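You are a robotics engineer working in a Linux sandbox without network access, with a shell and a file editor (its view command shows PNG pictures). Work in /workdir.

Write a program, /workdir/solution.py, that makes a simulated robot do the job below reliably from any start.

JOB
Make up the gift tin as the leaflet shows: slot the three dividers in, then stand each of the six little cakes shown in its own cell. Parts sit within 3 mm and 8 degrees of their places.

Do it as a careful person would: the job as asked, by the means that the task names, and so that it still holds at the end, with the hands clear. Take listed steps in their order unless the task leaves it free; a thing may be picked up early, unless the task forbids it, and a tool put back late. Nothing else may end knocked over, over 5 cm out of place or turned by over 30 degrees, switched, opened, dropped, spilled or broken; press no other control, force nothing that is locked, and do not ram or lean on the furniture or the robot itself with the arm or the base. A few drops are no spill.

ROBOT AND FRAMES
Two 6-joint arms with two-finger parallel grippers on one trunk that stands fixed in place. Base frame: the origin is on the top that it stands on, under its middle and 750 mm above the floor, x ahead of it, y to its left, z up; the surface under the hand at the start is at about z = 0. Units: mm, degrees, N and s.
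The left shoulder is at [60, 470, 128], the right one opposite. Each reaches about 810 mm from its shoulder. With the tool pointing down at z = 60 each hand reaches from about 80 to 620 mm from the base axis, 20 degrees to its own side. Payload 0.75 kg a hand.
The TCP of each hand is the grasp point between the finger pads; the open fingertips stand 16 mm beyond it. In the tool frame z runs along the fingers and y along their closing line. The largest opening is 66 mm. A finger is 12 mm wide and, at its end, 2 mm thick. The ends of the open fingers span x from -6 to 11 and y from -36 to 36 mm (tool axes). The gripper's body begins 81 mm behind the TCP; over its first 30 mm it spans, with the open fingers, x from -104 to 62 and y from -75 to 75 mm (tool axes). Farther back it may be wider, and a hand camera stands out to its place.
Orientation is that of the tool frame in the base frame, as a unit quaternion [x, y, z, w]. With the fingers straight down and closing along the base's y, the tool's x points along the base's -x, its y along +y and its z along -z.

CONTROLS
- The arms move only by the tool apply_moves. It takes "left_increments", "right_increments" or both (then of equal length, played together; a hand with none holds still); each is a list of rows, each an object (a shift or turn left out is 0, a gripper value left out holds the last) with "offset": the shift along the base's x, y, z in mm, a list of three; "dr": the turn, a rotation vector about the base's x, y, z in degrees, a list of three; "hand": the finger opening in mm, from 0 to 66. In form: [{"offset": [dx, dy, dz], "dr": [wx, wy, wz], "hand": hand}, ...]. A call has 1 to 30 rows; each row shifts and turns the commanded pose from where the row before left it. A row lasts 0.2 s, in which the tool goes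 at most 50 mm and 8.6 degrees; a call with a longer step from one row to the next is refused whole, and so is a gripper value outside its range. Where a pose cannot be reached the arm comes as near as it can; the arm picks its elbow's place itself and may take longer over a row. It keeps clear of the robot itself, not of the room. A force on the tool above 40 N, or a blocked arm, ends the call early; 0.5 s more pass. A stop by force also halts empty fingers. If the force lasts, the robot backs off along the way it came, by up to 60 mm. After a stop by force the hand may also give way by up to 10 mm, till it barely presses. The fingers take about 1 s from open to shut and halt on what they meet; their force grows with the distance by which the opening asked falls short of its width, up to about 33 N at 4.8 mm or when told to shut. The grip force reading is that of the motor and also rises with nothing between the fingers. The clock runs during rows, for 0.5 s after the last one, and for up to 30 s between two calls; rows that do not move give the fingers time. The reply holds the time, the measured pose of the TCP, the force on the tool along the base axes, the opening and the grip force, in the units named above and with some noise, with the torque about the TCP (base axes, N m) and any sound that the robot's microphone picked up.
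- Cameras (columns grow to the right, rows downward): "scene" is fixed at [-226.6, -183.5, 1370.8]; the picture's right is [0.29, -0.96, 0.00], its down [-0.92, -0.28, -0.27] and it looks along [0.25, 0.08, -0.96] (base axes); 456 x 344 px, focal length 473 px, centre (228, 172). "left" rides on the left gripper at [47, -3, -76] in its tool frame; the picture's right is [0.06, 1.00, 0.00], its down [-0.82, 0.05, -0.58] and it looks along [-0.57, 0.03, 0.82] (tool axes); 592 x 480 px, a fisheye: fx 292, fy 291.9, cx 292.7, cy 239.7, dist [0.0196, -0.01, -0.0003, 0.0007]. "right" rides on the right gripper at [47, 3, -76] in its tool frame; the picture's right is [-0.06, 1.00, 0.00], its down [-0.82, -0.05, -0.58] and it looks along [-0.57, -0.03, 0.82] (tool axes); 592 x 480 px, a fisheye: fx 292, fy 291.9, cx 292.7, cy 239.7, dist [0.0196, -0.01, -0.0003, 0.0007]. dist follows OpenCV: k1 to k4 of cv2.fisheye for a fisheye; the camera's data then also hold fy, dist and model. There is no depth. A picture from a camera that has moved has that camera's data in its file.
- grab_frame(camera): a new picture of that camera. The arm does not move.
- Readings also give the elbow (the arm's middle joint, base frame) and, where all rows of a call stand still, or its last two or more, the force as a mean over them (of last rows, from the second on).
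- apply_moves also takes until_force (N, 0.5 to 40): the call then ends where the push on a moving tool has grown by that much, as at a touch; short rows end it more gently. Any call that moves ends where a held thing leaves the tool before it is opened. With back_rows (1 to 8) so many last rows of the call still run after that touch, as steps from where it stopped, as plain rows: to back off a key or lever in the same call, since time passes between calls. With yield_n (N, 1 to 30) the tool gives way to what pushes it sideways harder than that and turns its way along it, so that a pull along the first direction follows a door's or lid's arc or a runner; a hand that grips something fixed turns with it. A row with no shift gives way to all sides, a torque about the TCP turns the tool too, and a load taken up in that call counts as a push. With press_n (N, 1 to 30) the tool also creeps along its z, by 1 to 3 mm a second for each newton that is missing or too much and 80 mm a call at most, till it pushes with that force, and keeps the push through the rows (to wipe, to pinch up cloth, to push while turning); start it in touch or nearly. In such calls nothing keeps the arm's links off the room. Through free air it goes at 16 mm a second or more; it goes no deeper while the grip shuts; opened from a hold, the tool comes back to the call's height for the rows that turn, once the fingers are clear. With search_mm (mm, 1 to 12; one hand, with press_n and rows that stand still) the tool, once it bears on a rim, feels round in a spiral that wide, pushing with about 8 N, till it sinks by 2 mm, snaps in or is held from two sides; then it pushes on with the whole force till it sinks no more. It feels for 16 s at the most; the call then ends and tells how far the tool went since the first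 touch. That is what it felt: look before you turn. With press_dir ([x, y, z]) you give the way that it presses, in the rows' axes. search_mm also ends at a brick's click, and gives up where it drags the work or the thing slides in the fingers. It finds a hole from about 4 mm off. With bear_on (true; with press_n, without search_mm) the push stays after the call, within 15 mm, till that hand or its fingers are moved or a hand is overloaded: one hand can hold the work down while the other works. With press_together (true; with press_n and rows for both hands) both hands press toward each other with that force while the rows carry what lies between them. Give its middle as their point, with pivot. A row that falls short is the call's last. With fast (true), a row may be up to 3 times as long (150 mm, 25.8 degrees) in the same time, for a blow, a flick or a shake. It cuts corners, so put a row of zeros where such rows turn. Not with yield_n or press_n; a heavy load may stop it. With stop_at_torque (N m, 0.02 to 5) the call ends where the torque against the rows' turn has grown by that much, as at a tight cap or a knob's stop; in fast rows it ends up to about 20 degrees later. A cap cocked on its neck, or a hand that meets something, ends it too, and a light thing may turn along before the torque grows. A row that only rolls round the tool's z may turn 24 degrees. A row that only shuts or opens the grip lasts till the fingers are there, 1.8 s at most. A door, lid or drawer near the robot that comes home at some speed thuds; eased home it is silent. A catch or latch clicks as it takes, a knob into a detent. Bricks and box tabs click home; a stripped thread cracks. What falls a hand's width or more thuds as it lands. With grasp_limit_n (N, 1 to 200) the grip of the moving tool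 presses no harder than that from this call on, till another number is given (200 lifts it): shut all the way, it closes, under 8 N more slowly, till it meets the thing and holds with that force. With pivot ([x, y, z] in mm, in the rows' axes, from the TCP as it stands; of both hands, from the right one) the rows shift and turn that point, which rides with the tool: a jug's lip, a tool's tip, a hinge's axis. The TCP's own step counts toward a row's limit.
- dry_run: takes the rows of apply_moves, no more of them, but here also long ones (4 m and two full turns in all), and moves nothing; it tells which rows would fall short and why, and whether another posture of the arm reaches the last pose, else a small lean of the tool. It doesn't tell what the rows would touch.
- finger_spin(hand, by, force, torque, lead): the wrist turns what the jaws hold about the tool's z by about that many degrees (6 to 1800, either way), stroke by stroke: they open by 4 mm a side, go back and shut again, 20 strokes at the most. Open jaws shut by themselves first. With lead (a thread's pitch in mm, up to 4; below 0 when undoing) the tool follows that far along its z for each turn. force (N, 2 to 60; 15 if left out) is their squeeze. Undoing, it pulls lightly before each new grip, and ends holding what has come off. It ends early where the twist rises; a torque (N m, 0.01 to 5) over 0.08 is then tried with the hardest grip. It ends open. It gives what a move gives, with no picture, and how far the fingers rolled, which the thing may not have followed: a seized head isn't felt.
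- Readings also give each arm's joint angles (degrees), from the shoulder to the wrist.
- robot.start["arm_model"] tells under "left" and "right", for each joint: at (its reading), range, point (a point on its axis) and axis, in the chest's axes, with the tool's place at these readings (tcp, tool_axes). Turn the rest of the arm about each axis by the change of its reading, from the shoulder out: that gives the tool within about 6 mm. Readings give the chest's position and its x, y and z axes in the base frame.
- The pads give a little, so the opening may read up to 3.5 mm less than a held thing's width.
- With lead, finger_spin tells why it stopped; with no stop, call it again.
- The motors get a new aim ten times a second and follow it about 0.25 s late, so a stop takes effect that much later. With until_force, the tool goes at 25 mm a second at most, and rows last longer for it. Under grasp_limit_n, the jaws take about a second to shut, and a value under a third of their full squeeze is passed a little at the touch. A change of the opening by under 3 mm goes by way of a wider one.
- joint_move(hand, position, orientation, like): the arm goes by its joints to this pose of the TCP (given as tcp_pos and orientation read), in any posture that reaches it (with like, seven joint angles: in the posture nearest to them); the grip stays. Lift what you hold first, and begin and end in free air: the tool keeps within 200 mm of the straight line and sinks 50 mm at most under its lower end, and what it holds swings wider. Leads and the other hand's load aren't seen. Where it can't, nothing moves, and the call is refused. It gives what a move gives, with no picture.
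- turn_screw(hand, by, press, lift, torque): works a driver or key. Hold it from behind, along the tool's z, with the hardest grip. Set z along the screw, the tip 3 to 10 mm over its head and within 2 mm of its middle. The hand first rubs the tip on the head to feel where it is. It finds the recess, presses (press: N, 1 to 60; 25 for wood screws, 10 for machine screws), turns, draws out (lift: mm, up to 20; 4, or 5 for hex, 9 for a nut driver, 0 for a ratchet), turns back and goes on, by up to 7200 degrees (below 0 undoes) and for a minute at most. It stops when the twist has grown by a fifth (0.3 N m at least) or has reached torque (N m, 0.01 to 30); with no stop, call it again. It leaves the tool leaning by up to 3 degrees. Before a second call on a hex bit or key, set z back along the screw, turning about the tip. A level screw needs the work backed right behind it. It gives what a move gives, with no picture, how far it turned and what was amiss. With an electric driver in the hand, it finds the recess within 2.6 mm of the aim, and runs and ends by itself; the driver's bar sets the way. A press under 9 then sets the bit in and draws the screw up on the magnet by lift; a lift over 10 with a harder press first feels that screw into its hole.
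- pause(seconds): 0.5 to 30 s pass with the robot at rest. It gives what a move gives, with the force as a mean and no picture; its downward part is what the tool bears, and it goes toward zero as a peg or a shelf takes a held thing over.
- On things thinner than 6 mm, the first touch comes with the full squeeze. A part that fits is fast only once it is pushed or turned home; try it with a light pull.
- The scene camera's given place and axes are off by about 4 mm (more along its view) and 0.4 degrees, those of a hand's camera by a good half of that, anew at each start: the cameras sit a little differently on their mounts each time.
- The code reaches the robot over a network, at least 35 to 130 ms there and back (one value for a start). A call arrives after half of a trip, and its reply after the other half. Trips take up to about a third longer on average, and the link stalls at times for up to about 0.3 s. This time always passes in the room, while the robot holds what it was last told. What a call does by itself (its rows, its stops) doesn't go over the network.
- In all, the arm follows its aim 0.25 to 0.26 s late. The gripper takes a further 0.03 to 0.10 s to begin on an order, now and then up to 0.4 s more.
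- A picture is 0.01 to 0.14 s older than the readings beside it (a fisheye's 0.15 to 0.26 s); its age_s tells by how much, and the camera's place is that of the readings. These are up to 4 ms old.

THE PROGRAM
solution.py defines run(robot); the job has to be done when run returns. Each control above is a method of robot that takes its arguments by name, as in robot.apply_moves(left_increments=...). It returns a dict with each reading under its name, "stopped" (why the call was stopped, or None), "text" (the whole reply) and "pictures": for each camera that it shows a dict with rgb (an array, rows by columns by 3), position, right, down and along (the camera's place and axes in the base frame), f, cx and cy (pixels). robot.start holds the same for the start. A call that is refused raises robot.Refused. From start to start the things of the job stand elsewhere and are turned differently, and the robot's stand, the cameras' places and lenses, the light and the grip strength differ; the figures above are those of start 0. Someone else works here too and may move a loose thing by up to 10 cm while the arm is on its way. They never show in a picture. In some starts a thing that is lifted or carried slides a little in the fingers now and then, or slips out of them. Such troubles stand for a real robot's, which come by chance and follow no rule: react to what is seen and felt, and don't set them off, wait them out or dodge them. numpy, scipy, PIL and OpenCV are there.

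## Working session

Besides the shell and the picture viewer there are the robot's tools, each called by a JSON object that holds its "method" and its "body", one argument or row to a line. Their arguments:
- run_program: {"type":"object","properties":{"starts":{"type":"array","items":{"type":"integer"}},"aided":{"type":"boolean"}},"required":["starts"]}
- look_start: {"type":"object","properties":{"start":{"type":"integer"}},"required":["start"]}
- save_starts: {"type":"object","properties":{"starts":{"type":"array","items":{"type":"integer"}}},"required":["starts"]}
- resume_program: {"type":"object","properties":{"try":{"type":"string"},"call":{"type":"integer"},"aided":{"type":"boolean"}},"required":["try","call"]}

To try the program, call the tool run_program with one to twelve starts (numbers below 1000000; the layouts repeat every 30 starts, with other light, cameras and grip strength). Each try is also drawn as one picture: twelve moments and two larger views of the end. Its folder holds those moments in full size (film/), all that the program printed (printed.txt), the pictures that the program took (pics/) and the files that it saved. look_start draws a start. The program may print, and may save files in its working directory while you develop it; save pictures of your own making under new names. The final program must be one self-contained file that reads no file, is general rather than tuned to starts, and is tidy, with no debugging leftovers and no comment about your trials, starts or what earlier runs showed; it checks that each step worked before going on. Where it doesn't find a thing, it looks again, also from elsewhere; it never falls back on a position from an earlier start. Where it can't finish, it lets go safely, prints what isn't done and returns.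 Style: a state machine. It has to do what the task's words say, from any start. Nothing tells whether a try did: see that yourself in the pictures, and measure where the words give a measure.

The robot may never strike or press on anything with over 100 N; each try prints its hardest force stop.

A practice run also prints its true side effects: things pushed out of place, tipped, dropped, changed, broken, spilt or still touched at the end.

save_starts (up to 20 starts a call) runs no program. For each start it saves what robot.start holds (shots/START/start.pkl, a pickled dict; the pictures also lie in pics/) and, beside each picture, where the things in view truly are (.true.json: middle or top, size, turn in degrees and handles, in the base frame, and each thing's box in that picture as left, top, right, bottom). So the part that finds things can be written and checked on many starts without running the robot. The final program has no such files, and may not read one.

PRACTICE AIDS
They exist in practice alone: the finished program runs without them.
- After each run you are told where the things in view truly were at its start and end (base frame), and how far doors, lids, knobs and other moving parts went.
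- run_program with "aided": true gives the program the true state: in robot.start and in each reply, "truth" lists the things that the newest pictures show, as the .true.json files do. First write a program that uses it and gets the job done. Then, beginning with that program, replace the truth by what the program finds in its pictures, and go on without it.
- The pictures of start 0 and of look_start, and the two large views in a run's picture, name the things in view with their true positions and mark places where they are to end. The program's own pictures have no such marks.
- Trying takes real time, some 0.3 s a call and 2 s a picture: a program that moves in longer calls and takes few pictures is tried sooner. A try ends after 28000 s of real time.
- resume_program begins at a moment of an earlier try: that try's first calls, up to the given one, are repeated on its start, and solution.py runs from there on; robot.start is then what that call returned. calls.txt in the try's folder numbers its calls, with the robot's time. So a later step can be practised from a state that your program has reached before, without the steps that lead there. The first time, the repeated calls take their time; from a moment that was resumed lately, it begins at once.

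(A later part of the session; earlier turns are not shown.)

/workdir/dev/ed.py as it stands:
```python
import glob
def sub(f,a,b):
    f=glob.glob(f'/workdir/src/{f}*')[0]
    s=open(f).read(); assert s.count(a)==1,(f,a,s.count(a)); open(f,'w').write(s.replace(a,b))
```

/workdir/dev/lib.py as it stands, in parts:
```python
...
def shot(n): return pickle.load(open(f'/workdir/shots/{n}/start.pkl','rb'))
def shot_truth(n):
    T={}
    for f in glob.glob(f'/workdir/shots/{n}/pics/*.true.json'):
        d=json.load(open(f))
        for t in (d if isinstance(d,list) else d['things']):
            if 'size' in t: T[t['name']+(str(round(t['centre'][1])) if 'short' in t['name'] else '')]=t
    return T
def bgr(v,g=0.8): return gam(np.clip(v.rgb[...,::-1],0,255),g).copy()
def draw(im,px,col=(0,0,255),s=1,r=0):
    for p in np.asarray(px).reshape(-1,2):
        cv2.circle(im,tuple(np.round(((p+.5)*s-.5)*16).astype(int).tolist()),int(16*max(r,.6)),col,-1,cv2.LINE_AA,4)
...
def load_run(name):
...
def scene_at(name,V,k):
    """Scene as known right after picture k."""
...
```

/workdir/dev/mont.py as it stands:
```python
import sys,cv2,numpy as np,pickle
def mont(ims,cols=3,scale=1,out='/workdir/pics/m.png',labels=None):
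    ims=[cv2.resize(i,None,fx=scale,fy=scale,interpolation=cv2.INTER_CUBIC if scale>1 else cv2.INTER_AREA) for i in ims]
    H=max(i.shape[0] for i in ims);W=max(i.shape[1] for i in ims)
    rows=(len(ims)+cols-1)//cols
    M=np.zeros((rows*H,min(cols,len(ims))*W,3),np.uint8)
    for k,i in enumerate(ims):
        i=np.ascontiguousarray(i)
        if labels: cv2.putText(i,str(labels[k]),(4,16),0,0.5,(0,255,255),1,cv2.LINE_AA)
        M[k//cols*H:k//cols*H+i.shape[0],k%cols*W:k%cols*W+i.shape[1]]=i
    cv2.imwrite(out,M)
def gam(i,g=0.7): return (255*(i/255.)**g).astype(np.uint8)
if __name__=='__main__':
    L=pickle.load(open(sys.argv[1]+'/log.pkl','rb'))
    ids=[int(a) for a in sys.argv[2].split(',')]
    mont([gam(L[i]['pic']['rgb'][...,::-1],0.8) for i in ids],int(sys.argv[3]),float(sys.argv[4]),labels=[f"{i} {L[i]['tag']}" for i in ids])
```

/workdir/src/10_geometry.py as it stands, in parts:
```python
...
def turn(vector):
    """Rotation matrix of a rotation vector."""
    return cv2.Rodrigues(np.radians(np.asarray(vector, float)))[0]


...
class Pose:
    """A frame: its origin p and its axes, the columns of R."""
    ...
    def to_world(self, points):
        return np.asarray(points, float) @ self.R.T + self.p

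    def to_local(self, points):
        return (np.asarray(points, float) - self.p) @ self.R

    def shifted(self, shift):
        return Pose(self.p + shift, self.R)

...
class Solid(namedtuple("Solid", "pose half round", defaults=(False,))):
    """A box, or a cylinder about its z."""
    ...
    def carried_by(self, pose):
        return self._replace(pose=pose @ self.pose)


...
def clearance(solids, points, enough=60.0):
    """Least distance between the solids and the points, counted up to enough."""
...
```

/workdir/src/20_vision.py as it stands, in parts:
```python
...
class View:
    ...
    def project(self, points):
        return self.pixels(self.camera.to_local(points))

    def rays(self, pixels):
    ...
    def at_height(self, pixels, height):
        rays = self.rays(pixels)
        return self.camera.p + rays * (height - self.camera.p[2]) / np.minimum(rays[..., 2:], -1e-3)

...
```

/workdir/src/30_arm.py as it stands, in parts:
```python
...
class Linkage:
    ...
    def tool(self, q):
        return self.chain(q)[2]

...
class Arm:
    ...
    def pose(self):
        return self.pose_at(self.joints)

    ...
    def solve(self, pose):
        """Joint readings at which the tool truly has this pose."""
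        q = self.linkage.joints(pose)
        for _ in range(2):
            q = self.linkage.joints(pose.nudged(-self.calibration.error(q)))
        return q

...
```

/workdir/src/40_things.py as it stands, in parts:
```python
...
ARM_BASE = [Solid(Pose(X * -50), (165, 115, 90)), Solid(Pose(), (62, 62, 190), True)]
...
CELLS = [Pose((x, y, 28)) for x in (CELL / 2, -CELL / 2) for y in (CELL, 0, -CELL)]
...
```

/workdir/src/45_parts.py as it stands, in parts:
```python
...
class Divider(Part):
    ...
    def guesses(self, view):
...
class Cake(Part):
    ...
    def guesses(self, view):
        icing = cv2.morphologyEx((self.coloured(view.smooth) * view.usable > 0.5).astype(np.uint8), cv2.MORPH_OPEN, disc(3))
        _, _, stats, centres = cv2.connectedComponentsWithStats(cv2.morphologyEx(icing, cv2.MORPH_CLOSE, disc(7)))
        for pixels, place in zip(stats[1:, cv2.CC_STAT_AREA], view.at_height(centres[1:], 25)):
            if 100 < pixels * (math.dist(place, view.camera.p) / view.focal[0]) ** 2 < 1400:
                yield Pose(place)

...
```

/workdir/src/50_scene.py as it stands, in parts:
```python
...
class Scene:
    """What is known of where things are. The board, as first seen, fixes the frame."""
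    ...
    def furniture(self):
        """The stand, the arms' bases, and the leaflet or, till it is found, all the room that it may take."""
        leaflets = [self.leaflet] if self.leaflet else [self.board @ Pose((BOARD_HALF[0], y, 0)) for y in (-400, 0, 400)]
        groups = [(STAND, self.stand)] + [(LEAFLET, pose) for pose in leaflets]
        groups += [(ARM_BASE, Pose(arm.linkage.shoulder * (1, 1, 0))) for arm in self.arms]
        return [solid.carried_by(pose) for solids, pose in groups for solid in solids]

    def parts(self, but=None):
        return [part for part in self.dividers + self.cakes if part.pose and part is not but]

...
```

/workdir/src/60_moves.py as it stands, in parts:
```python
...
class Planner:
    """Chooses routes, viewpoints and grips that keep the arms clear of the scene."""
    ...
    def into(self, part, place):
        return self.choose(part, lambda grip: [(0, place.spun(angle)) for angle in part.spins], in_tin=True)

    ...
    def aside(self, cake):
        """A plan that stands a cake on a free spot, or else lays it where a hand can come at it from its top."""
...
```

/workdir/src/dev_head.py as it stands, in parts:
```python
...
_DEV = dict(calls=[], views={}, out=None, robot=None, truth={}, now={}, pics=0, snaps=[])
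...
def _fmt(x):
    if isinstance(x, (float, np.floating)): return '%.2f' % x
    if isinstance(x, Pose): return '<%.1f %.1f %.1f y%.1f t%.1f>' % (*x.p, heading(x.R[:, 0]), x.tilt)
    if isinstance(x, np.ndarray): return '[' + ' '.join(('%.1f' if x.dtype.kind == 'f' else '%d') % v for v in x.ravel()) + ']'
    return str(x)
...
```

View /workdir/pics/m.png

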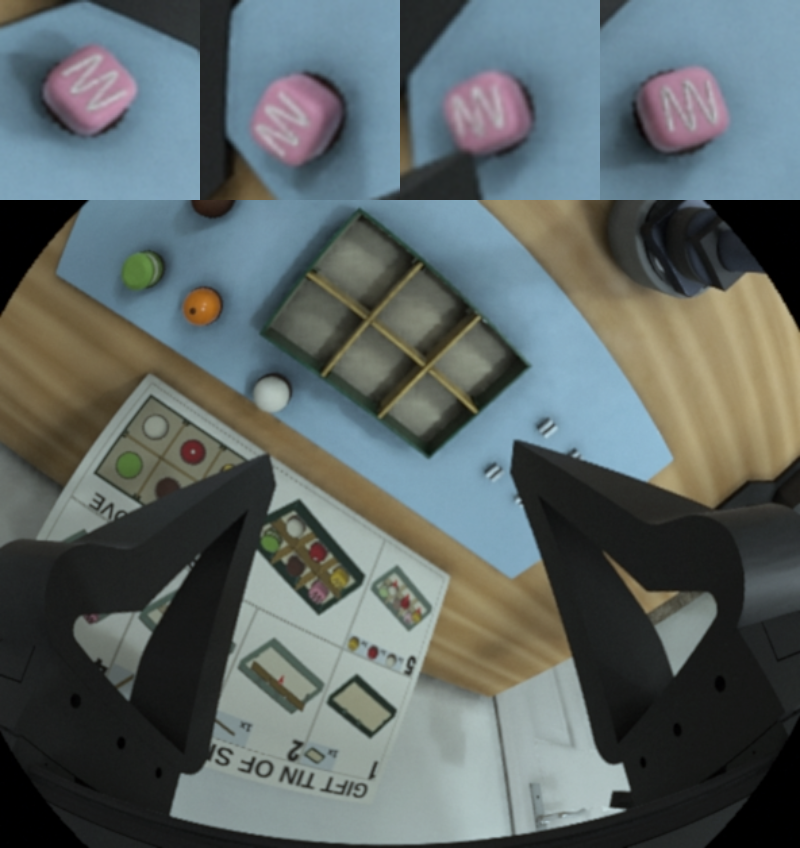

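```bash
cd /workdir && sed -n 1,80p runs/031_start22/trace.txt | cut -c1-170; cat > dev/a.py <<'EOF'
exec(open('/workdir/dev/lib.py').read())
calls,V=load_run('031_start22')
for k in (7,61,63,66,70):
    sc=scene_at('031_start22',V,k);p=sc.by['pink fondant']
    print(k,[_fmt(g) for g in p.guesses(V[k])],[(q.name,_fmt(q.pose)) for q in sc.parts() if math.dist(q.pose.p,(170,-370,25))<40])
EOF
python dev/a.py
```

```text
[0 p0] {'OPENBLAS_NUM_THREADS': '1', 'OMP_NUM_THREADS': '1'}
[0 p0] STATE PREPARE None
[4 p2] STATE SURVEY None
[5 p3] TIN 0.84 <246.2 -102.9 0.0 y0.0 t0.0>
[5 p3] BOARD <243.8 -99.3 0.0 y0.3 t0.0>
[7 p4] look l [-2.0 3.4 -0.0 8.7 0.1 5.0 2.8 -1.9 2.2] [106 148] [113 170]
[9 p5] look l [-0.1 -0.0 0.2 -0.0 0.5 0.1 -0.1 0.2 0.0] [107 230] [113 290]
[9 p5]  aim left [-0.0 0.0 20.0] 7.33 <77.2 71.7 187.9 y45.0 t145.0> True
[11 p6] look l [0.1 -0.0 0.0 0.4 1.0 -1.4 0.3 0.1 -0.2] [47 62] [66 91]
[14 p7] look r [0.1 -0.2 0.1 4.4 -7.9 1.9 -1.0 0.8 -0.5] [83 178] [93 191]
[16 p8] look r [0.1 0.1 0.0 -1.9 -0.8 0.4 -0.0 0.3 0.1] [29 232] [60 293]
[16 p8]  aim right [-0.0 0.0 20.0] 7.28 <77.6 -71.7 188.5 y-45.0 t145.0> True
[18 p9] look r [0.0 0.0 0.0 1.3 -2.4 -1.7 -0.7 0.3 -0.3] [29 0] [50 0]
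[19 p9] stand [3.7 -5.7] [14 25 24 0 0 28] [14 25 28 0 0 28]
[19 p9]   divider [2.6 -0.5 1.0 -1.2 0.3 0.4] [144 147 121] [146 160 160]
[19 p9]  locate long divider None -> <243.1 65.4 22.0 y-179.7 t1.2> 1.96
[19 p9]   divider [-2.0 1.0 1.7 0.8 -0.3 -0.4] [110 61] [120 72]
[19 p9]   divider [-1.3 0.0 1.3 -0.5 -0.2 0.1] [99] [120]
[19 p9]  locate short divider None -> <242.5 115.6 22.7 y0.5 t0.8> 1.98
[19 p9]   divider [-1.3 0.0 1.3 -0.5 -0.2 0.1] [99] [120]
[19 p9]  locate short divider None -> <242.8 165.7 22.3 y0.4 t0.6> 1.83
[19 p9]   outline [-0.5 0.3 0.1 -0.4 -2.6 2.6] [52 77] [129 130]
[19 p9]   outline [-2.1 -3.2 0.1 -1.7 -1.8 -3.0] [49 83] [130 130]
[19 p9]   cake lemon fondant 2 0.926/0 0.926/13 0.801/80 0.799/75 0.719/86 0.810/48
[19 p9]  locate lemon fondant None -> <100.0 -189.8 19.2 y67.6 t13.3> 1.32
[19 p9]   outline [0.1 -0.2 -0.1 -0.0 2.7 1.2] [98 97] [102 102]
[19 p9]   outline [-0.4 -0.1 -0.1 -0.0 2.6 1.2] [98 92] [102 102]
[19 p9]   cake chocolate truffle 2 0.952/0 0.881/5 0.736/91 0.762/84 0.750/91 0.759/90
[19 p9]  locate chocolate truffle None -> <235.5 -287.7 23.7 y-0.0 t0.0> 1.36
[19 p9]   outline [0.2 0.2 0.3 -0.0 -3.4 -4.5] [107 109 96] [107 110 108]
[19 p9]   outline [-1.7 3.7 0.3 -0.0 -3.4 -4.6] [107 109 97] [107 110 108]
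[19 p9]   cake coconut ball 3 0.984/0
[19 p9]   outline [-2.2 2.3 -0.0 -0.0 -0.8 0.9] [6 16 0 5] [102 109 107 110]
[19 p9]   outline [-0.7 1.2 -0.0 0.0 -0.2 0.1] [7 15 0 4] [83 97 95 100]
[19 p9]   cake coconut ball 4 0.131/0 0.129/8 0.274/159 0.042/143 0.191/143 0.192/145
[19 p9]   outline [-1.4 1.6 -0.0 0.0 1.1 -0.5] [13 20 0 17 8] [109 112 109 110 109]
[19 p9]   outline [-0.5 1.1 -0.0 0.0 0.4 -0.2] [16 21 11 7 11] [105 112 110 110 109]
[19 p9]   cake coconut ball 5 0.212/0 0.159/5 0.035/97 0.077/71 0.042/99 -0.004/103
[19 p9]   outline [-2.2 -2.5 -0.0 -0.0 0.6 1.1] [8 0 23 14] [109 109 101 107]
[19 p9]   outline [1.4 -2.4 -0.0 0.0 -0.6 0.1] [1 2 4 12] [110 94 70 107]
[19 p9]   cake coconut ball 4 0.412/0 0.432/6 0.440/98 0.387/97 0.231/136 0.373/115
[19 p9]   outline [-2.0 0.0 -0.0 -0.0 0.5 0.3] [17 20 1 9 8] [108 111 53 112 109]
[19 p9]   outline [2.9 -0.8 0.0 0.0 -1.0 -0.1] [8 6 0 9 17] [108 110 62 108 110]
[19 p9]   cake coconut ball 5 0.231/0 0.158/2 0.035/82 0.077/59 -0.007/92 -0.086/86
[19 p9]  locate coconut ball None -> <346.2 -150.1 24.8 y-0.0 t0.0> 1.41
[19 p9]   outline [-1.0 0.1 -0.0 0.0 3.3 -1.6] [110 118] [115 126]
[19 p9]   outline [-1.0 2.9 -0.0 -0.0 0.6 0.5] [6 15] [102 126]
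[19 p9]   cake green macaron 2 1.011/0
[19 p9]  locate green macaron None -> <316.4 -310.0 24.1 y0.0 t0.0> 1.44
[19 p9]   outline [0.8 -0.4 -0.1 -0.0 1.2 3.4] [65 124] [123 126]
[19 p9]   outline [-0.0 -1.1 0.0 -0.0 -1.6 -0.8] [34 5] [123 126]
[19 p9]   cake purple macaron 2 0.852/0 0.814/1 0.726/98 0.755/71 0.708/84 0.645/93
[19 p9]   outline [0.2 0.1 -0.2 -0.0 -1.0 3.8] [65 62 113] [123 122 126]
[19 p9]   outline [0.1 -0.3 0.0 0.0 -0.4 0.0] [0 6 0] [117 114 126]
[19 p9]   cake purple macaron 3 0.848/0 0.812/1 0.755/91 0.293/148 0.742/72 0.713/65
[19 p9]  locate purple macaron None -> <172.7 -245.0 23.7 y-0.0 t0.0> 1.22
[19 p9]   outline [-0.6 0.2 0.0 -0.0 -7.4 -1.1] [83 64] [108 109]
[19 p9]   outline [-1.2 -1.0 0.0 0.0 -0.6 0.3] [13 5] [114 108]
[19 p9]   cake raspberry dome 2 0.953/0 0.950/20 0.898/23 0.832/74 0.893/44 0.910/21
[19 p9]  locate raspberry dome None -> <97.3 -277.6 16.1 y-0.0 t0.0> 1.36
[19 p9]   outline [-0.7 0.0 0.1 -0.0 -1.2 -1.3] [94 77 108] [112 109 110]
[19 p9]   outline [0.6 -0.6 0.1 0.0 -1.1 -1.2] [95 76 108] [112 109 110]
[19 p9]   cake apricot dome 3 0.932/0 0.905/7 0.732/77 0.839/70 0.860/66 0.789/61
[19 p9]  locate apricot dome None -> <316.5 -243.9 24.1 y-0.0 t0.0> 1.33
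[19 p9] STATE READ_LEAFLET None
[19 p9]  aim right [413.6 -58.5 0.0] 12.50 <321.7 -62.6 153.8 y180.0 t145.0> True
[21 p10] look r [-0.1 0.0 -0.1 0.1 -0.0 -1.1 -0.2 -0.1 0.5] [61 73] [61 77]
[21 p10] leaflet 1.87 <417.7 -44.6 0.0 y-2.0 t0.0> [-1.2 -11.7 0.6] [146] [147]
[21 p10]  aim right [445.5 -183.0 61.9] 2.36 <367.8 -187.2 154.9 y180.0 t130.0> True
[23 p11] look r [0.0 0.0 0.0 0.0 0.0 0.0 -0.0 -0.0 0.0] [1 0] [1 0]
[23 p11]   panel pink fondant 0.03
[23 p11]   panel chocolate truffle 0.02
[23 p11]   panel green macaron 0.03
[23 p11]   panel lemon fondant 0.11
[23 p11]   panel raspberry dome 0.08
[23 p11]   panel coconut ball 0.01
[23 p11] STATE NEXT_PART None
[23 p11] STATE FIND long divider
[24 p11]  aim left [243.1 65.4 22.0] 2.55 <247.1 102.5 116.7 y90.0 t145.0> True
[26 p12] look l [-0.1 -0.1 0.0 -0.6 1.4 -0.2 -0.1 0.1 -0.1] [85 237] [96 334]
7 ['<171.7 -377.3 25.0 y0.0 t0.0>', '<517.3 -87.3 25.0 y0.0 t0.0>'] []
61 ['<172.5 -378.4 25.0 y0.0 t0.0>'] []
63 ['<172.3 -377.5 25.0 y0.0 t0.0>', '<510.8 -112.0 25.0 y0.0 t0.0>'] []
66 ['<172.5 -376.2 25.0 y0.0 t0.0>'] []
70 ['<173.1 -376.6 25.0 y0.0 t0.0>'] []
```

```bash
cd /workdir && cat > dev/a.py <<'EOF'
exec(open('/workdir/dev/lib.py').read())
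calls,V=load_run('031_start22')
class R: start=calls[0][2]
sc0=Scene(R());print([a.linkage.shoulder for a in sc0.arms])
ims=[]
for k in (61,66,70,69):
    v=V[k];im=bgr(v,.55)
    for a in sc0.arms:
        s=ARM_BASE[0].carried_by(Pose(a.linkage.shoulder*(1,1,0)))
        for z in (0,):
            h=s.half;c=[(h[0],h[1],z),(h[0],-h[1],z),(-h[0],-h[1],z),(-h[0],h[1],z),(h[0],h[1],z)]
            P=s.pose.to_world(np.vstack([np.linspace(c[i],c[i+1],40) for i in range(4)]))
            P=P[v.camera.to_local(P)[:,2]>10]
            draw(im,v.project(P))
    ims.append(im)
cv2.imwrite('/workdir/pics/m.png',np.vstack([np.hstack(ims[:2]),np.hstack(ims[2:])]))
EOF
python dev/a.py
```

```text
[array([ 60. , 470.1, 127.9]), array([  60. , -469.9,  127.9])]
```

View /workdir/pics/m.png

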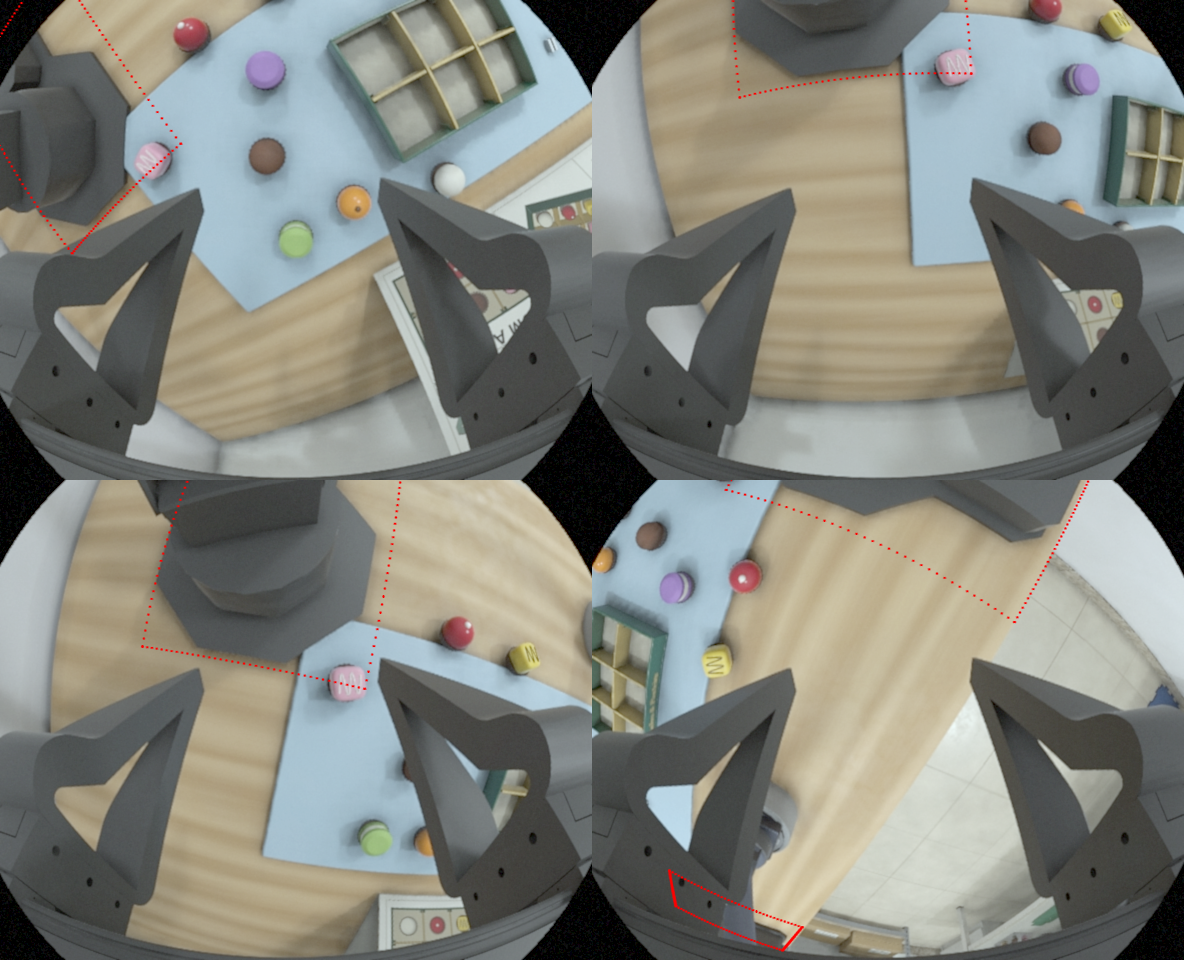

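```bash
cd /workdir && cat > dev/a.py <<'EOF'
exec(open('/workdir/dev/lib.py').read())
calls,V=load_run('031_start22')
# triangulate plate corners
def tri(obs):
    A=np.zeros((3,3));b=np.zeros(3)
    for k,px in obs:
        d=V[k].rays(np.array(px,float));P=np.eye(3)-np.outer(d,d);A+=P;b+=P@V[k].camera.p
    return np.linalg.solve(A,b)
print(tri([(61,(129,110)),(66,(940-592,12)),(70,(357,620-480))]))
print(tri([(61,(126,178)),(66,(893-592,63)),(70,(293,661-480))]))
print(tri([(61,(89,224)),(66,(800-592,76)),(70,(200,649-480))]))
print(tri([(66,(737-592,37)),(70,(156,582-480))]))
for px in ((865-592,514-480),(1012-592,541-480),(1045-592,532-480),(940-592,497-480)): print(V[69].at_height(np.array(px,float),0),V[69].at_height(np.array(px,float),20))
EOF
python dev/a.py; head -c 1500 tab.txt; cat tab.py; python - <<'EOF'
import json,glob
print(open(glob.glob('/workdir/shots/3/pics/*scene*.true.json')[0]).read()[:1500])
EOF
```

```text
[ 111.8  -378.28    1.47]
[ 164.25 -427.8     5.89]
[ 168.22 -516.35    5.32]
[ 104.7  -588.71  -11.41]
[  23.92 -375.91    0.  ] [  20.33 -371.75   20.  ]
[-111.15 -425.56    0.  ] [-105.28 -417.92   20.  ]
[-137.27 -457.92    0.  ] [-129.56 -448.02   20.  ]
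[ -29.46 -425.33    0.  ] [ -29.31 -417.71   20.  ]
== 0 [351.7, 34.3, 219.4] [358.4, -398.9, 255.5] [-226.6 -183.5 1370.8] 472.6 [60.0, 470.0, 0.0]
     apric(262,-190,24 y72) blue(190,-45,9 y-90) choco(35,-137,18 y28 TILT72) cocon(188,-253,25 y-17) TIN(190,-45,22 y-90) LEAF(451,-47,133 y-95) green(262,-256,23 y81) lemon(262,-322,24 y90) long(190,120,21 y-180) pink(91,-248,24 y2) purpl(118,-190,23 y90) raspb(194,-193,24 y165) short(190,170,21 y-180) short(190,220,21 y-180)
== 1 [342.8, 80.5, 216.6] [292.0, -200.2, 278.0] [-120.3  248.6  954.2] 351.6 [60.0, 470.0, 0.0]
     apric(262,-140,24 y72) blue(190,5,9 y-90) choco(63,-169,25 y-105) cocon(190,-272,25 y99) TIN(190,5,22 y-90) LEAF(453,59,133 y-92) green(262,-206,23 y81) lemon(262,-272,24 y90) long(190,170,21 y-180) pink(204,-203,24 y-56) purpl(118,-140,23 y90) raspb(84,-67,24 y-94) short(190,220,21 y-180) short(190,270,21 y-180)
== 2 [320.4, 150.2, 277.3] [324.8, -136.2, 240.9] [-104.5 -110.7 1288.5] 472.6 [60.0, 470.0, 0.0]
     apric(362,-140,24 y72) blue(290,5,9 y-90) choco(304,-183,25 y12) cocon(395,-26,25 y-5) TIN(290,5,22 y-90) LEAF(570,-23,133 y-92) green(193,-3,23 y158) lemon(362,-272,24 y90) long(290,170,21 y-180) pink(92,-85,16 y102) purpl(218,-140,23 y90) raspb(274,-124,24 y-92) short(290,220,21 y-180) short(290,270,21 y-180)
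== 3 [333.5, 114.7, 216.9] [318.8, -148.8, 218.1] [ -85.7  -57.9 1010.6] 383.7 [60.0, 470.0, 0.0]
     apric(262,-140,24 y72) blue(190,5,9 y-90) choco(89,-211,25 y-179) cocon(24,-83,16 y94 TILT102) TIN(190,5,22 y-90) LEAF(454,96,133 y-95) gimport json,glob,pickle,sys,os
for s in sorted(int(x) for x in os.listdir('shots')):
    T={}
    for c in ['scene','left','right']:
        for t in json.load(open(f'shots/{s}/pics/000_{c}.true.json'))['things']:
            if 'size' not in t: print('      ',t); continue
            T[(t['name'],tuple(t['centre']))]=t
    d=pickle.load(open(f'shots/{s}/start.pkl','rb'))
    print('==',s,d['left_tcp_pos'],d['right_tcp_pos'],d['pictures']['scene']['position'],d['pictures']['scene']['f'],d['arm_model']['left']['point'][1])
    o=[]
    for k in sorted(T):
        t=T[k];n=t['name']
        n={'gift tin':'TIN','gift tin leaflet':'LEAF'}.get(n,n.split()[0][:5])
        o.append('%s(%d,%d,%d y%d%s)'%(n,*t['centre'],t['yaw'],' TILT%d'%t['tilt'] if t['tilt'] else ''))
    print('    ',' '.join(o))
{"time_s": 0.0, "things": [{"name": "long divider", "centre": [190.0, 170.0, 21.0], "size": [176.0, 2.0, 26.0], "yaw": -180.0, "tilt": 0, "foot_top_z": [8.0, 34.0], "box": [186, 80, 219, 137]}, {"name": "short divider", "centre": [190.0, 220.0, 21.0], "size": [117.0, 2.0, 26.0], "yaw": -180.0, "tilt": 0, "foot_top_z": [8.0, 34.0], "box": [175, 80, 198, 119]}, {"name": "short divider", "centre": [190.0, 270.0, 21.0], "size": [117.0, 2.0, 26.0], "yaw": -180.0, "tilt": 0, "foot_top_z": [8.0, 34.0], "box": [159, 72, 183, 111]}, {"name": "pink fondant cake", "centre": [118.0, -272.0, 24.0], "size": [34.0, 34.0, 31.0], "yaw": 108.0, "tilt": 0, "foot_top_z": [8.0, 39.0], "box": [331, 206, 346, 220]}, {"name": "chocolate truffle", "centre": [89.0, -211.0,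 25.0], "size": [34.0, 34.0, 33.0], "yaw": -179.0, "tilt": 0, "foot_top_z": [8.0, 41.0], "box": [305, 204, 319, 218]}, {"name": "green macaron", "centre": [199.0, -204.0, 23.0], "size": [34.0, 34.0, 30.0], "yaw": -114.0, "tilt": 0, "foot_top_z": [8.0, 38.0], "box": [322, 166, 336, 180]}, {"name": "lemon fondant cake", "centre": [262.0, -272.0, 24.0], "size": [34.0, 34.0, 31.0], "yaw": 90.0, "tilt": 0, "foot_top_z": [8.0, 39.0], "box": [356, 158, 371, 171]}, {"name": "raspberry dome", "centre": [-60.0, -75.0, 16.0], "size": [34.0, 34.0, 32.0], "yaw": 60.0, "tilt": 0, "foot_top_z": [0.0, 32.0], "box": [230, 230, 244, 243]}, {"name": "coconut ball", "centre": [24.0, -83.0, 16.0], "size": [34.0, 34.0, 33.0], "yaw": 94.0, "tilt": 102, "fo
```

```bash
cd /workdir && cat > dev/e.py <<'EOF'
from ed import sub
sub('40','''ARM_BASE = [Solid(Pose(X * -50), (165, 115, 90)), Solid(Pose(), (62, 62, 190), True)]
''','''ARM_BASE = [Solid(Pose(), (110, 110, 6), True), Solid(Pose(), (68, 68, 190), True), Solid(Pose(X * -125), (80, 60, 60))]
''')
EOF
cd dev && python e.py && cat >> lib.py <<'EOF'
ORDER=('pink fondant','chocolate truffle','green macaron','lemon fondant','raspberry dome','coconut ball')
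def true_scene(n,dividers_in=True):
    class R: start=shot(n)
    sc=Scene(R());T=shot_truth(n);sc.by={p.name:p for p in sc.cakes}
    P=lambda t,z=None,dy=0:Pose((*t['centre'][:2],t['centre'][2] if z is None else z),turn(Z*(t['yaw']+dy)))
    sc.board=P(T['blue pastry board'],0,90);sc.tin=P(T['gift tin'],0,90)
    sc.leaflet=P(T['gift tin leaflet'],0,90)@Pose(X*-96)
    for c in sc.cakes:
        t=T.get(c.name) or T.get(c.name+' cake')
        if t: c.pose=P(t,16+8*(t['foot_top_z'][0]>4),90);c.true_tilt=t['tilt']
    for c,cell in zip(ORDER,CELLS): sc.by[c].place=cell
    for k,d in enumerate(sc.dividers):
        d.pose=sc.tin@Pose((0,165+50*k,21))
        if dividers_in:
            sc.clips[d]=Solid(d.pose.shifted(-Z*21),(d.length/2,7,18));d.pose=sc.tin@d.place;d.placed=True
    for a in sc.arms: set_arm(a,a.solve(a.home))
    return sc
def set_arm(a,q):
    t=a.linkage.tool(q);a.readings.update({a.side+'_joint angles':np.insert(q,2,0),a.side+'_tcp_pos':t.p,a.side+'_orientation':Rotation.from_matrix(t.R).as_quat()})
EOF
cat > t_all.py <<'EOF'
exec(open('/workdir/dev/lib.py').read())
import io
for n in range(int(sys.argv[1]),30,2):
    sc=true_scene(n);pl=Planner(sc);o=[]
    for name in ORDER:
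        c=sc.by[name]
        if not c.pose: o.append(name[:4]+' ?');continue
        _DEV['out']=io.StringIO();P=pl.into(c,c.place);tag=''
        if not P: P=pl.aside(c);tag='ASIDE'
        cost=_DEV['out'].getvalue().split()[-1];_DEV['out']=None
        gap=clearance(sc.furniture(),c.pose.to_world(c.points))
        o.append('%s %s%s%s%s'%(name[:4],tag,P and P.arm.side[0],cost,' gap%.0f'%gap if gap<15 else ''))
        c.pose=sc.tin@c.place
    print(n,' | '.join(o),flush=True)
EOF
export OMP_NUM_THREADS=1 OPENBLAS_NUM_THREADS=1; (python t_all.py 0 > /tmp/a0 & python t_all.py 1 > /tmp/a1; wait); cat /tmp/a0 /tmp/a1 | sort -n
```

```text
Still running in the background as job /tmp/bash_jobs.1000/38c02d5e0590 (pid 6200).
```

```bash
cat /tmp/a0 /tmp/a1 | sort -n; top -bn1 | head -12
```

```text
0 pink r5.96 | choc r4.95 | gree r3.88 | lemo r5.88 | rasp r4.67 | coco r4.06
1 pink r6.75 | choc r4.69 | gree r3.88 | lemo r6.18 | rasp r5.10 | coco r4.06
2 pink l6.42 | choc r4.98 | gree r4.15 | lemo r8.09 | rasp r4.91 | coco r5.40
3 pink r6.61 | choc r4.66 | gree r3.89 | lemo r6.18 | rasp r7.52 | coco r8.13
4 pink r6.66 | choc r4.63 | gree r3.89 | lemo r6.18 | rasp r4.93 | coco r4.06
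5 pink r6.79 | choc l4.73 | gree r3.96 | lemo r6.15 | rasp r4.74 | coco r4.06
6 pink r16.55 | choc r5.42 | gree r3.86 | lemo r9.76 | rasp r4.64 | coco r4.69
7 pink r8.68 | choc r4.63 | gree r4.40 | lemo r6.27 | rasp r4.56 | coco r4.56
8 pink r5.94 | choc r4.84 | gree r3.89 | lemo r5.99 | rasp r9.13 | coco r4.61
9 pink r6.64 | choc r6.30 | gree r3.93 | lemo r6.18 | rasp r4.68 | coco r4.36
10 pink r6.61 | choc l4.62 | gree r7.32 | lemo r6.18 | rasp r4.68 | coco r4.06
11 pink r6.00 | choc r4.62 | gree r4.62 | lemo r5.89 | rasp r4.61 | coco r4.56
12 pink r5.91 | choc r4.54 | gree r3.81 | lemo r5.88 | rasp r4.57 | coco r4.56
13 pink r8.80 | choc r4.63 | gree r3.80 | lemo r6.11 | rasp r5.50 | coco r4.56
14 pink r30.17 gap5 | choc r4.63 | gree r4.11 | lemo r6.18 | rasp r4.67 | coco r4.06
15 pink l7.30 | choc r4.62 | gree r3.80 | lemo r6.32 | rasp r4.59 | coco r4.56
16 pink r6.75 | choc l5.62 | gree r3.90 | lemo r6.18 | rasp r5.03 | coco r4.06
17 pink r16.55 | choc r5.02 | gree r6.39 | lemo r8.12 | rasp l4.82 | coco r4.71
18 pink r8.77 | choc r4.83 | gree r4.10 | lemo r6.23 | rasp r4.58 | coco r4.54
19 pink r8.65 | choc r4.62 | gree r4.08 | lemo l5.82 | rasp r4.59 | coco r4.55
20 pink r8.77 | choc r5.23 | gree r3.80 | lemo r6.17 | rasp r4.57 | coco r4.56
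21 pink l5.98 | choc r4.90 | gree r3.85 | lemo r8.09 | rasp r5.99 | coco r4.61
22 pink r20.40 | choc r4.58 | gree r3.83 | lemo r17.31 | rasp r5.27 | coco r4.71
23 pink r6.61 | choc r4.65 | gree r3.88 | lemo r6.18 | rasp r4.66 | coco r4.15
top - 08:09:31 up  6:24,  0 users,  load average: 2.00, 1.77, 1.36
Tasks: 84 total, 3 running, 81 sleep, 0 d-sleep, 0 stopped, 0 zombie
%Cpu(s):100.0 us,  0.0 sy,  0.0 ni,  0.0 id,  0.0 wa,  0.0 hi,  0.0 si,  0.0 st 
MiB Mem :   3984.7 total,   3374.5 free,    484.7 used,    360.3 buff/cache     
MiB Swap:      0.0 total,      0.0 free,      0.0 used.   3500.0 avail Mem 

  PID USER      PR  NI    VIRT    RES    SHR S  %CPU  %MEM     TIME+ COMMAND
 6207 agent     20   0  427444 116400  49488 R 100.0   2.9   9:38.93 python3.13
 6208 agent     20   0  427288 116240  49416 R  99.1   2.8   9:40.73 python3.13
    1 root      10 -10   67204  14756  10052 S   0.0   0.4   2:36.88 process_a+
    2 root      20   0       0      0      0 S   0.0   0.0   0:00.01 kthreadd
    3 root      20   0       0      0      0 S   0.0   0.0   0:00.00 pool_work+
```

```bash
cd /workdir; sleep 120; cat /tmp/a0 /tmp/a1 | sort -n | tail -6; cat dev/slips.py; python dev/slips.py 02; python dev/slips.py 03
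```

```text
24 pink r16.56 | choc r4.92 | gree r4.14 | lemo r8.20 | rasp r4.76 | coco r4.59
25 pink r8.67 | choc r4.63 | gree r3.93 | lemo r6.51 | rasp r4.89 | coco r4.69
26 pink r8.68 | choc r4.68 | gree r3.80 | lemo r6.75 | rasp r4.59 | coco r4.69
27 pink r6.40 | choc r4.62 | gree r6.98 | lemo r5.93 | rasp r5.34 | coco r4.53
28 pink r25.38 | choc r4.63 | gree r3.80 | lemo r6.33 | rasp r4.59 | coco r4.56
29 pink l6.83 | choc r4.64 | gree r4.13 | lemo r6.33 | rasp r4.56 | coco r4.58
import pickle,glob,re,sys
for f in sorted(sum((glob.glob(f'/workdir/runs/{p}*/trace.txt') for p in sys.argv[1:]),[])):
    tr=open(f).read()
    for m in re.finditer(r'\[(\d+) p\d+\] TEXT stopped in row (\d+) \((\w+) hand\): the held',tr):
        i,side=int(m[1]),m[3];st=re.findall(r'STATE (.*)',tr[:m.start()])[-1];nx=re.search(r'TRUE (.*)',tr[m.end():])
        print(f.split('/')[-2],i,st,'row',m[2],'->',nx and nx[1])
        try: calls,_=pickle.load(open(f.replace('trace.txt','calls.pkl'),'rb'))
        except Exception: continue
        print('     ',' | '.join('%d rows t%.1f w%.1f F%.1f z%.0f'%(len(c[1][side+'_increments']),c[2]['time_s'],c[2][side+'_gripper_width'],c[2][side+'_grip_force'],c[2][side+'_tcp_pos'][2]) for c in calls[i-3:i+1] if side+'_increments' in c[1]))
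031_start16 311 SET_DOWN raspberry dome row 5 -> raspberry dome [164 0 64] 77 0
      5 rows t711.6 w31.6 F3.7 z72 | 4 rows t713.0 w31.6 F3.7 z72 | 4 rows t714.4 w31.6 F3.3 z72 | 6 rows t716.0 w27.7 F4.0 z46Traceback (most recent call last):
  File "/workdir/dev/slips.py", line 5, in <module>
    i,side=int(m[1]),m[3];st=re.findall(r'STATE (.*)',tr[:m.start()])[-1];nx=re.search(r'TRUE (.*)',tr[m.end():])
                             ~~~~~~~~~~~~~~~~~~~~~~~~~~~~~~~~~~~~~~~~^^^^
IndexError: list index out of range
```

```bash
cd /workdir; python dev/slips.py 020 021 022 024 027 028 016; grep -n "31[0-9] p\|30[5-9] p" runs/031_start16/trace.txt | cut -c1-200 | head -50
```

```text
016_start2 286 CARRY pink fondant row 8 -> pink fondant cake [81 -91 16] 91 0
      7 rows t610.8 w51.7 F0.0 z26 | 2 rows t613.8 w23.2 F11.6 z25 | 8 rows t616.3 w12.9 F0.0 z74
016_start7 164 CARRY pink fondant row 3 -> pink fondant cake [370 14 58] -95 1
      7 rows t341.9 w52.1 F0.1 z36 | 2 rows t344.9 w29.1 F3.3 z34 | 7 rows t346.1 w26.9 F3.0 z46
016_start7 475 CARRY coconut ball row 7 -> short divider [341 -15 25] -180 2
      7 rows t906.0 w51.8 F0.0 z35 | 2 rows t908.4 w33.0 F4.8 z34 | 7 rows t910.5 w16.8 F0.1 z79
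741:[306 p88] STATE SET_DOWN raspberry dome
742:[307 p89]    TRUE raspberry dome [165 -5 70] 78 0
743:[307 p89] look r [-0.4 0.1 -0.2 0.1 -0.3 0.4 0.1 0.2 -0.0] [46 113] [53 146]
744:[307 p89] HELD raspberry dome 31.60
745:[307 p89]   outline [0.2 0.1 -0.4 0.0 -1.2 -1.0] [68] [76]
746:[307 p89]  track raspberry dome <167.0 -4.3 69.8 y-30.1 t0.3> [0.2 0.1 -0.4 0.0 -0.0 0.0] 2.98
747:[311 p89] TEXT stopped in row 5 (right hand): the held thing left the tool; the commanded pose is now the measured one
748:[311 p89] TROUBLE the right arm stopped: stopped in row 5 (right hand): the held thing left the tool; the commanded pose is now the measured one
749:[311 p89] STATE RECOVER raspberry dome
750:[311 p89] STATE CARRY raspberry dome
751:[313 p89] STATE SET_DOWN raspberry dome
752:[314 p90]    TRUE raspberry dome [164 0 64] 77 0
753:[314 p90] look r [-0.1 0.1 -0.0 0.7 -0.1 -0.2 0.1 0.0 -0.1] [52 114] [56 148]
754:[314 p90] HELD raspberry dome 27.70
755:[314 p90]   outline [1.7 -2.0 -1.9 0.0 -3.4 -3.9] [56] [75]
756:[314 p90]  track raspberry dome <167.8 -0.8 67.5 y-30.5 t0.3> [1.7 -2.0 -1.9 -0.0 -0.0 0.0] 2.49
757:[318 p91]    TRUE raspberry dome [161 1 30] 77 0
758:[318 p91] look r [-0.1 0.1 0.0 0.0 -0.1 0.0 -0.0 0.1 0.0] [25 101] [27 138]
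759:[318 p91] HELD raspberry dome 27.70
760:[318 p91]   outline [-0.3 0.3 -0.9 0.0 -2.4 -2.9] [70] [75]
761:[318 p91]  track raspberry dome <164.6 0.0 32.7 y-30.4 t0.0> [-0.3 0.3 -0.9 0.0 -0.0 0.0] 3.11
762:[318 p91] ALIGN 1.62 [-0.8 0.5 -1.3 0.0 0.0 0.0]Traceback (most recent call last):
  File "/workdir/dev/slips.py", line 5, in <module>
    i,side=int(m[1]),m[3];st=re.findall(r'STATE (.*)',tr[:m.start()])[-1];nx=re.search(r'TRUE (.*)',tr[m.end():])
                             ~~~~~~~~~~~~~~~~~~~~~~~~~~~~~~~~~~~~~~~~^^^^
IndexError: list index out of range
```

```bash
cd /workdir; sed -i "s/st=re.findall(r'STATE (.\*)',tr\[:m.start()\])\[-1\]/st=(['?']+re.findall(r'STATE (.*)',tr[:m.start()]))[-1]/" dev/slips.py; python dev/slips.py 020 021 022 024 027 028 031; grep -c "TROUBLE.*\(not in the fingers\|did not come\)" runs/02[2-8]*/trace.txt runs/03*/trace.txt | grep -v ":0"
```

```text
021_start4 208 ? row 4 -> lemon fondant cake [267 -273 24] 59 0
      2 rows t367.8 w51.6 F0.1 z36 | 2 rows t368.8 w51.6 F0.1 z35 | 2 rows t371.9 w28.2 F3.9 z34 | 4 rows t373.1 w24.9 F3.1 z40
024_start14 156 CARRY pink fondant row 27 -> pink fondant cake [123 -226 24] -124 102
      4 rows t394.0 w48.1 F0.1 z27 | 2 rows t396.3 w33.2 F1.3 z27 | 10 rows t397.3 w33.4 F3.8 z27 | 27 rows t403.5 w23.3 F0.2 z48
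024_start2 211 CARRY chocolate truffle row 9 -> chocolate truffle [309 -185 25] 19 0
      4 rows t488.6 w52.1 F0.0 z36 | 4 rows t490.0 w52.1 F0.2 z35 | 2 rows t493.1 w30.4 F4.0 z36 | 9 rows t495.4 w14.4 F0.1 z77
027_start6 154 CARRY pink fondant row 13 -> pink fondant cake [319 62 28] 88 0
028_start1 382 CARRY coconut ball row 10 -> coconut ball [192 -202 24] 1 111
      4 rows t866.0 w52.0 F0.0 z34 | 2 rows t869.0 w32.6 F4.2 z35 | 9 rows t871.4 w32.6 F4.7 z78 | 21 rows t874.1 w22.4 F0.1 z87
028_start1 460 GIVE_UP coconut ball row 6 -> None
      5 rows t1017.2 w33.0 F3.5 z62 | 6 rows t1019.0 w33.0 F3.6 z35 | 6 rows t1020.8 w24.5 F0.1 z30
028_start12 396 CARRY raspberry dome row 20 -> raspberry dome [258 -96 28] 87 0
      4 rows t796.6 w52.0 F0.0 z35 | 2 rows t799.0 w31.7 F4.1 z35 | 9 rows t801.4 w31.7 F4.1 z80 | 20 rows t806.3 w23.9 F0.1 z79
028_start7 323 CARRY raspberry dome row 9 -> raspberry dome [306 -250 24] 56 0
      9 rows t735.3 w52.1 F0.1 z34 | 2 rows t738.2 w31.6 F3.4 z34 | 9 rows t740.9 w14.8 F0.1 z76
028_start8 353 CARRY lemon fondant row 3 -> lemon fondant cake [207 -34 56] 100 1
      9 rows t771.1 w47.8 F0.1 z32 | 4 rows t772.4 w47.8 F0.1 z34 | 2 rows t774.4 w29.0 F2.8 z34 | 9 rows t775.5 w25.2 F3.0 z45
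031_start16 311 SET_DOWN raspberry dome row 5 -> raspberry dome [164 0 64] 77 0
      5 rows t711.6 w31.6 F3.7 z72 | 4 rows t713.0 w31.6 F3.7 z72 | 4 rows t714.4 w31.6 F3.3 z72 | 6 rows t716.0 w27.7 F4.0 z46
runs/024_start14/trace.txt:1
runs/028_start1/trace.txt:1
runs/028_start12/trace.txt:1
```

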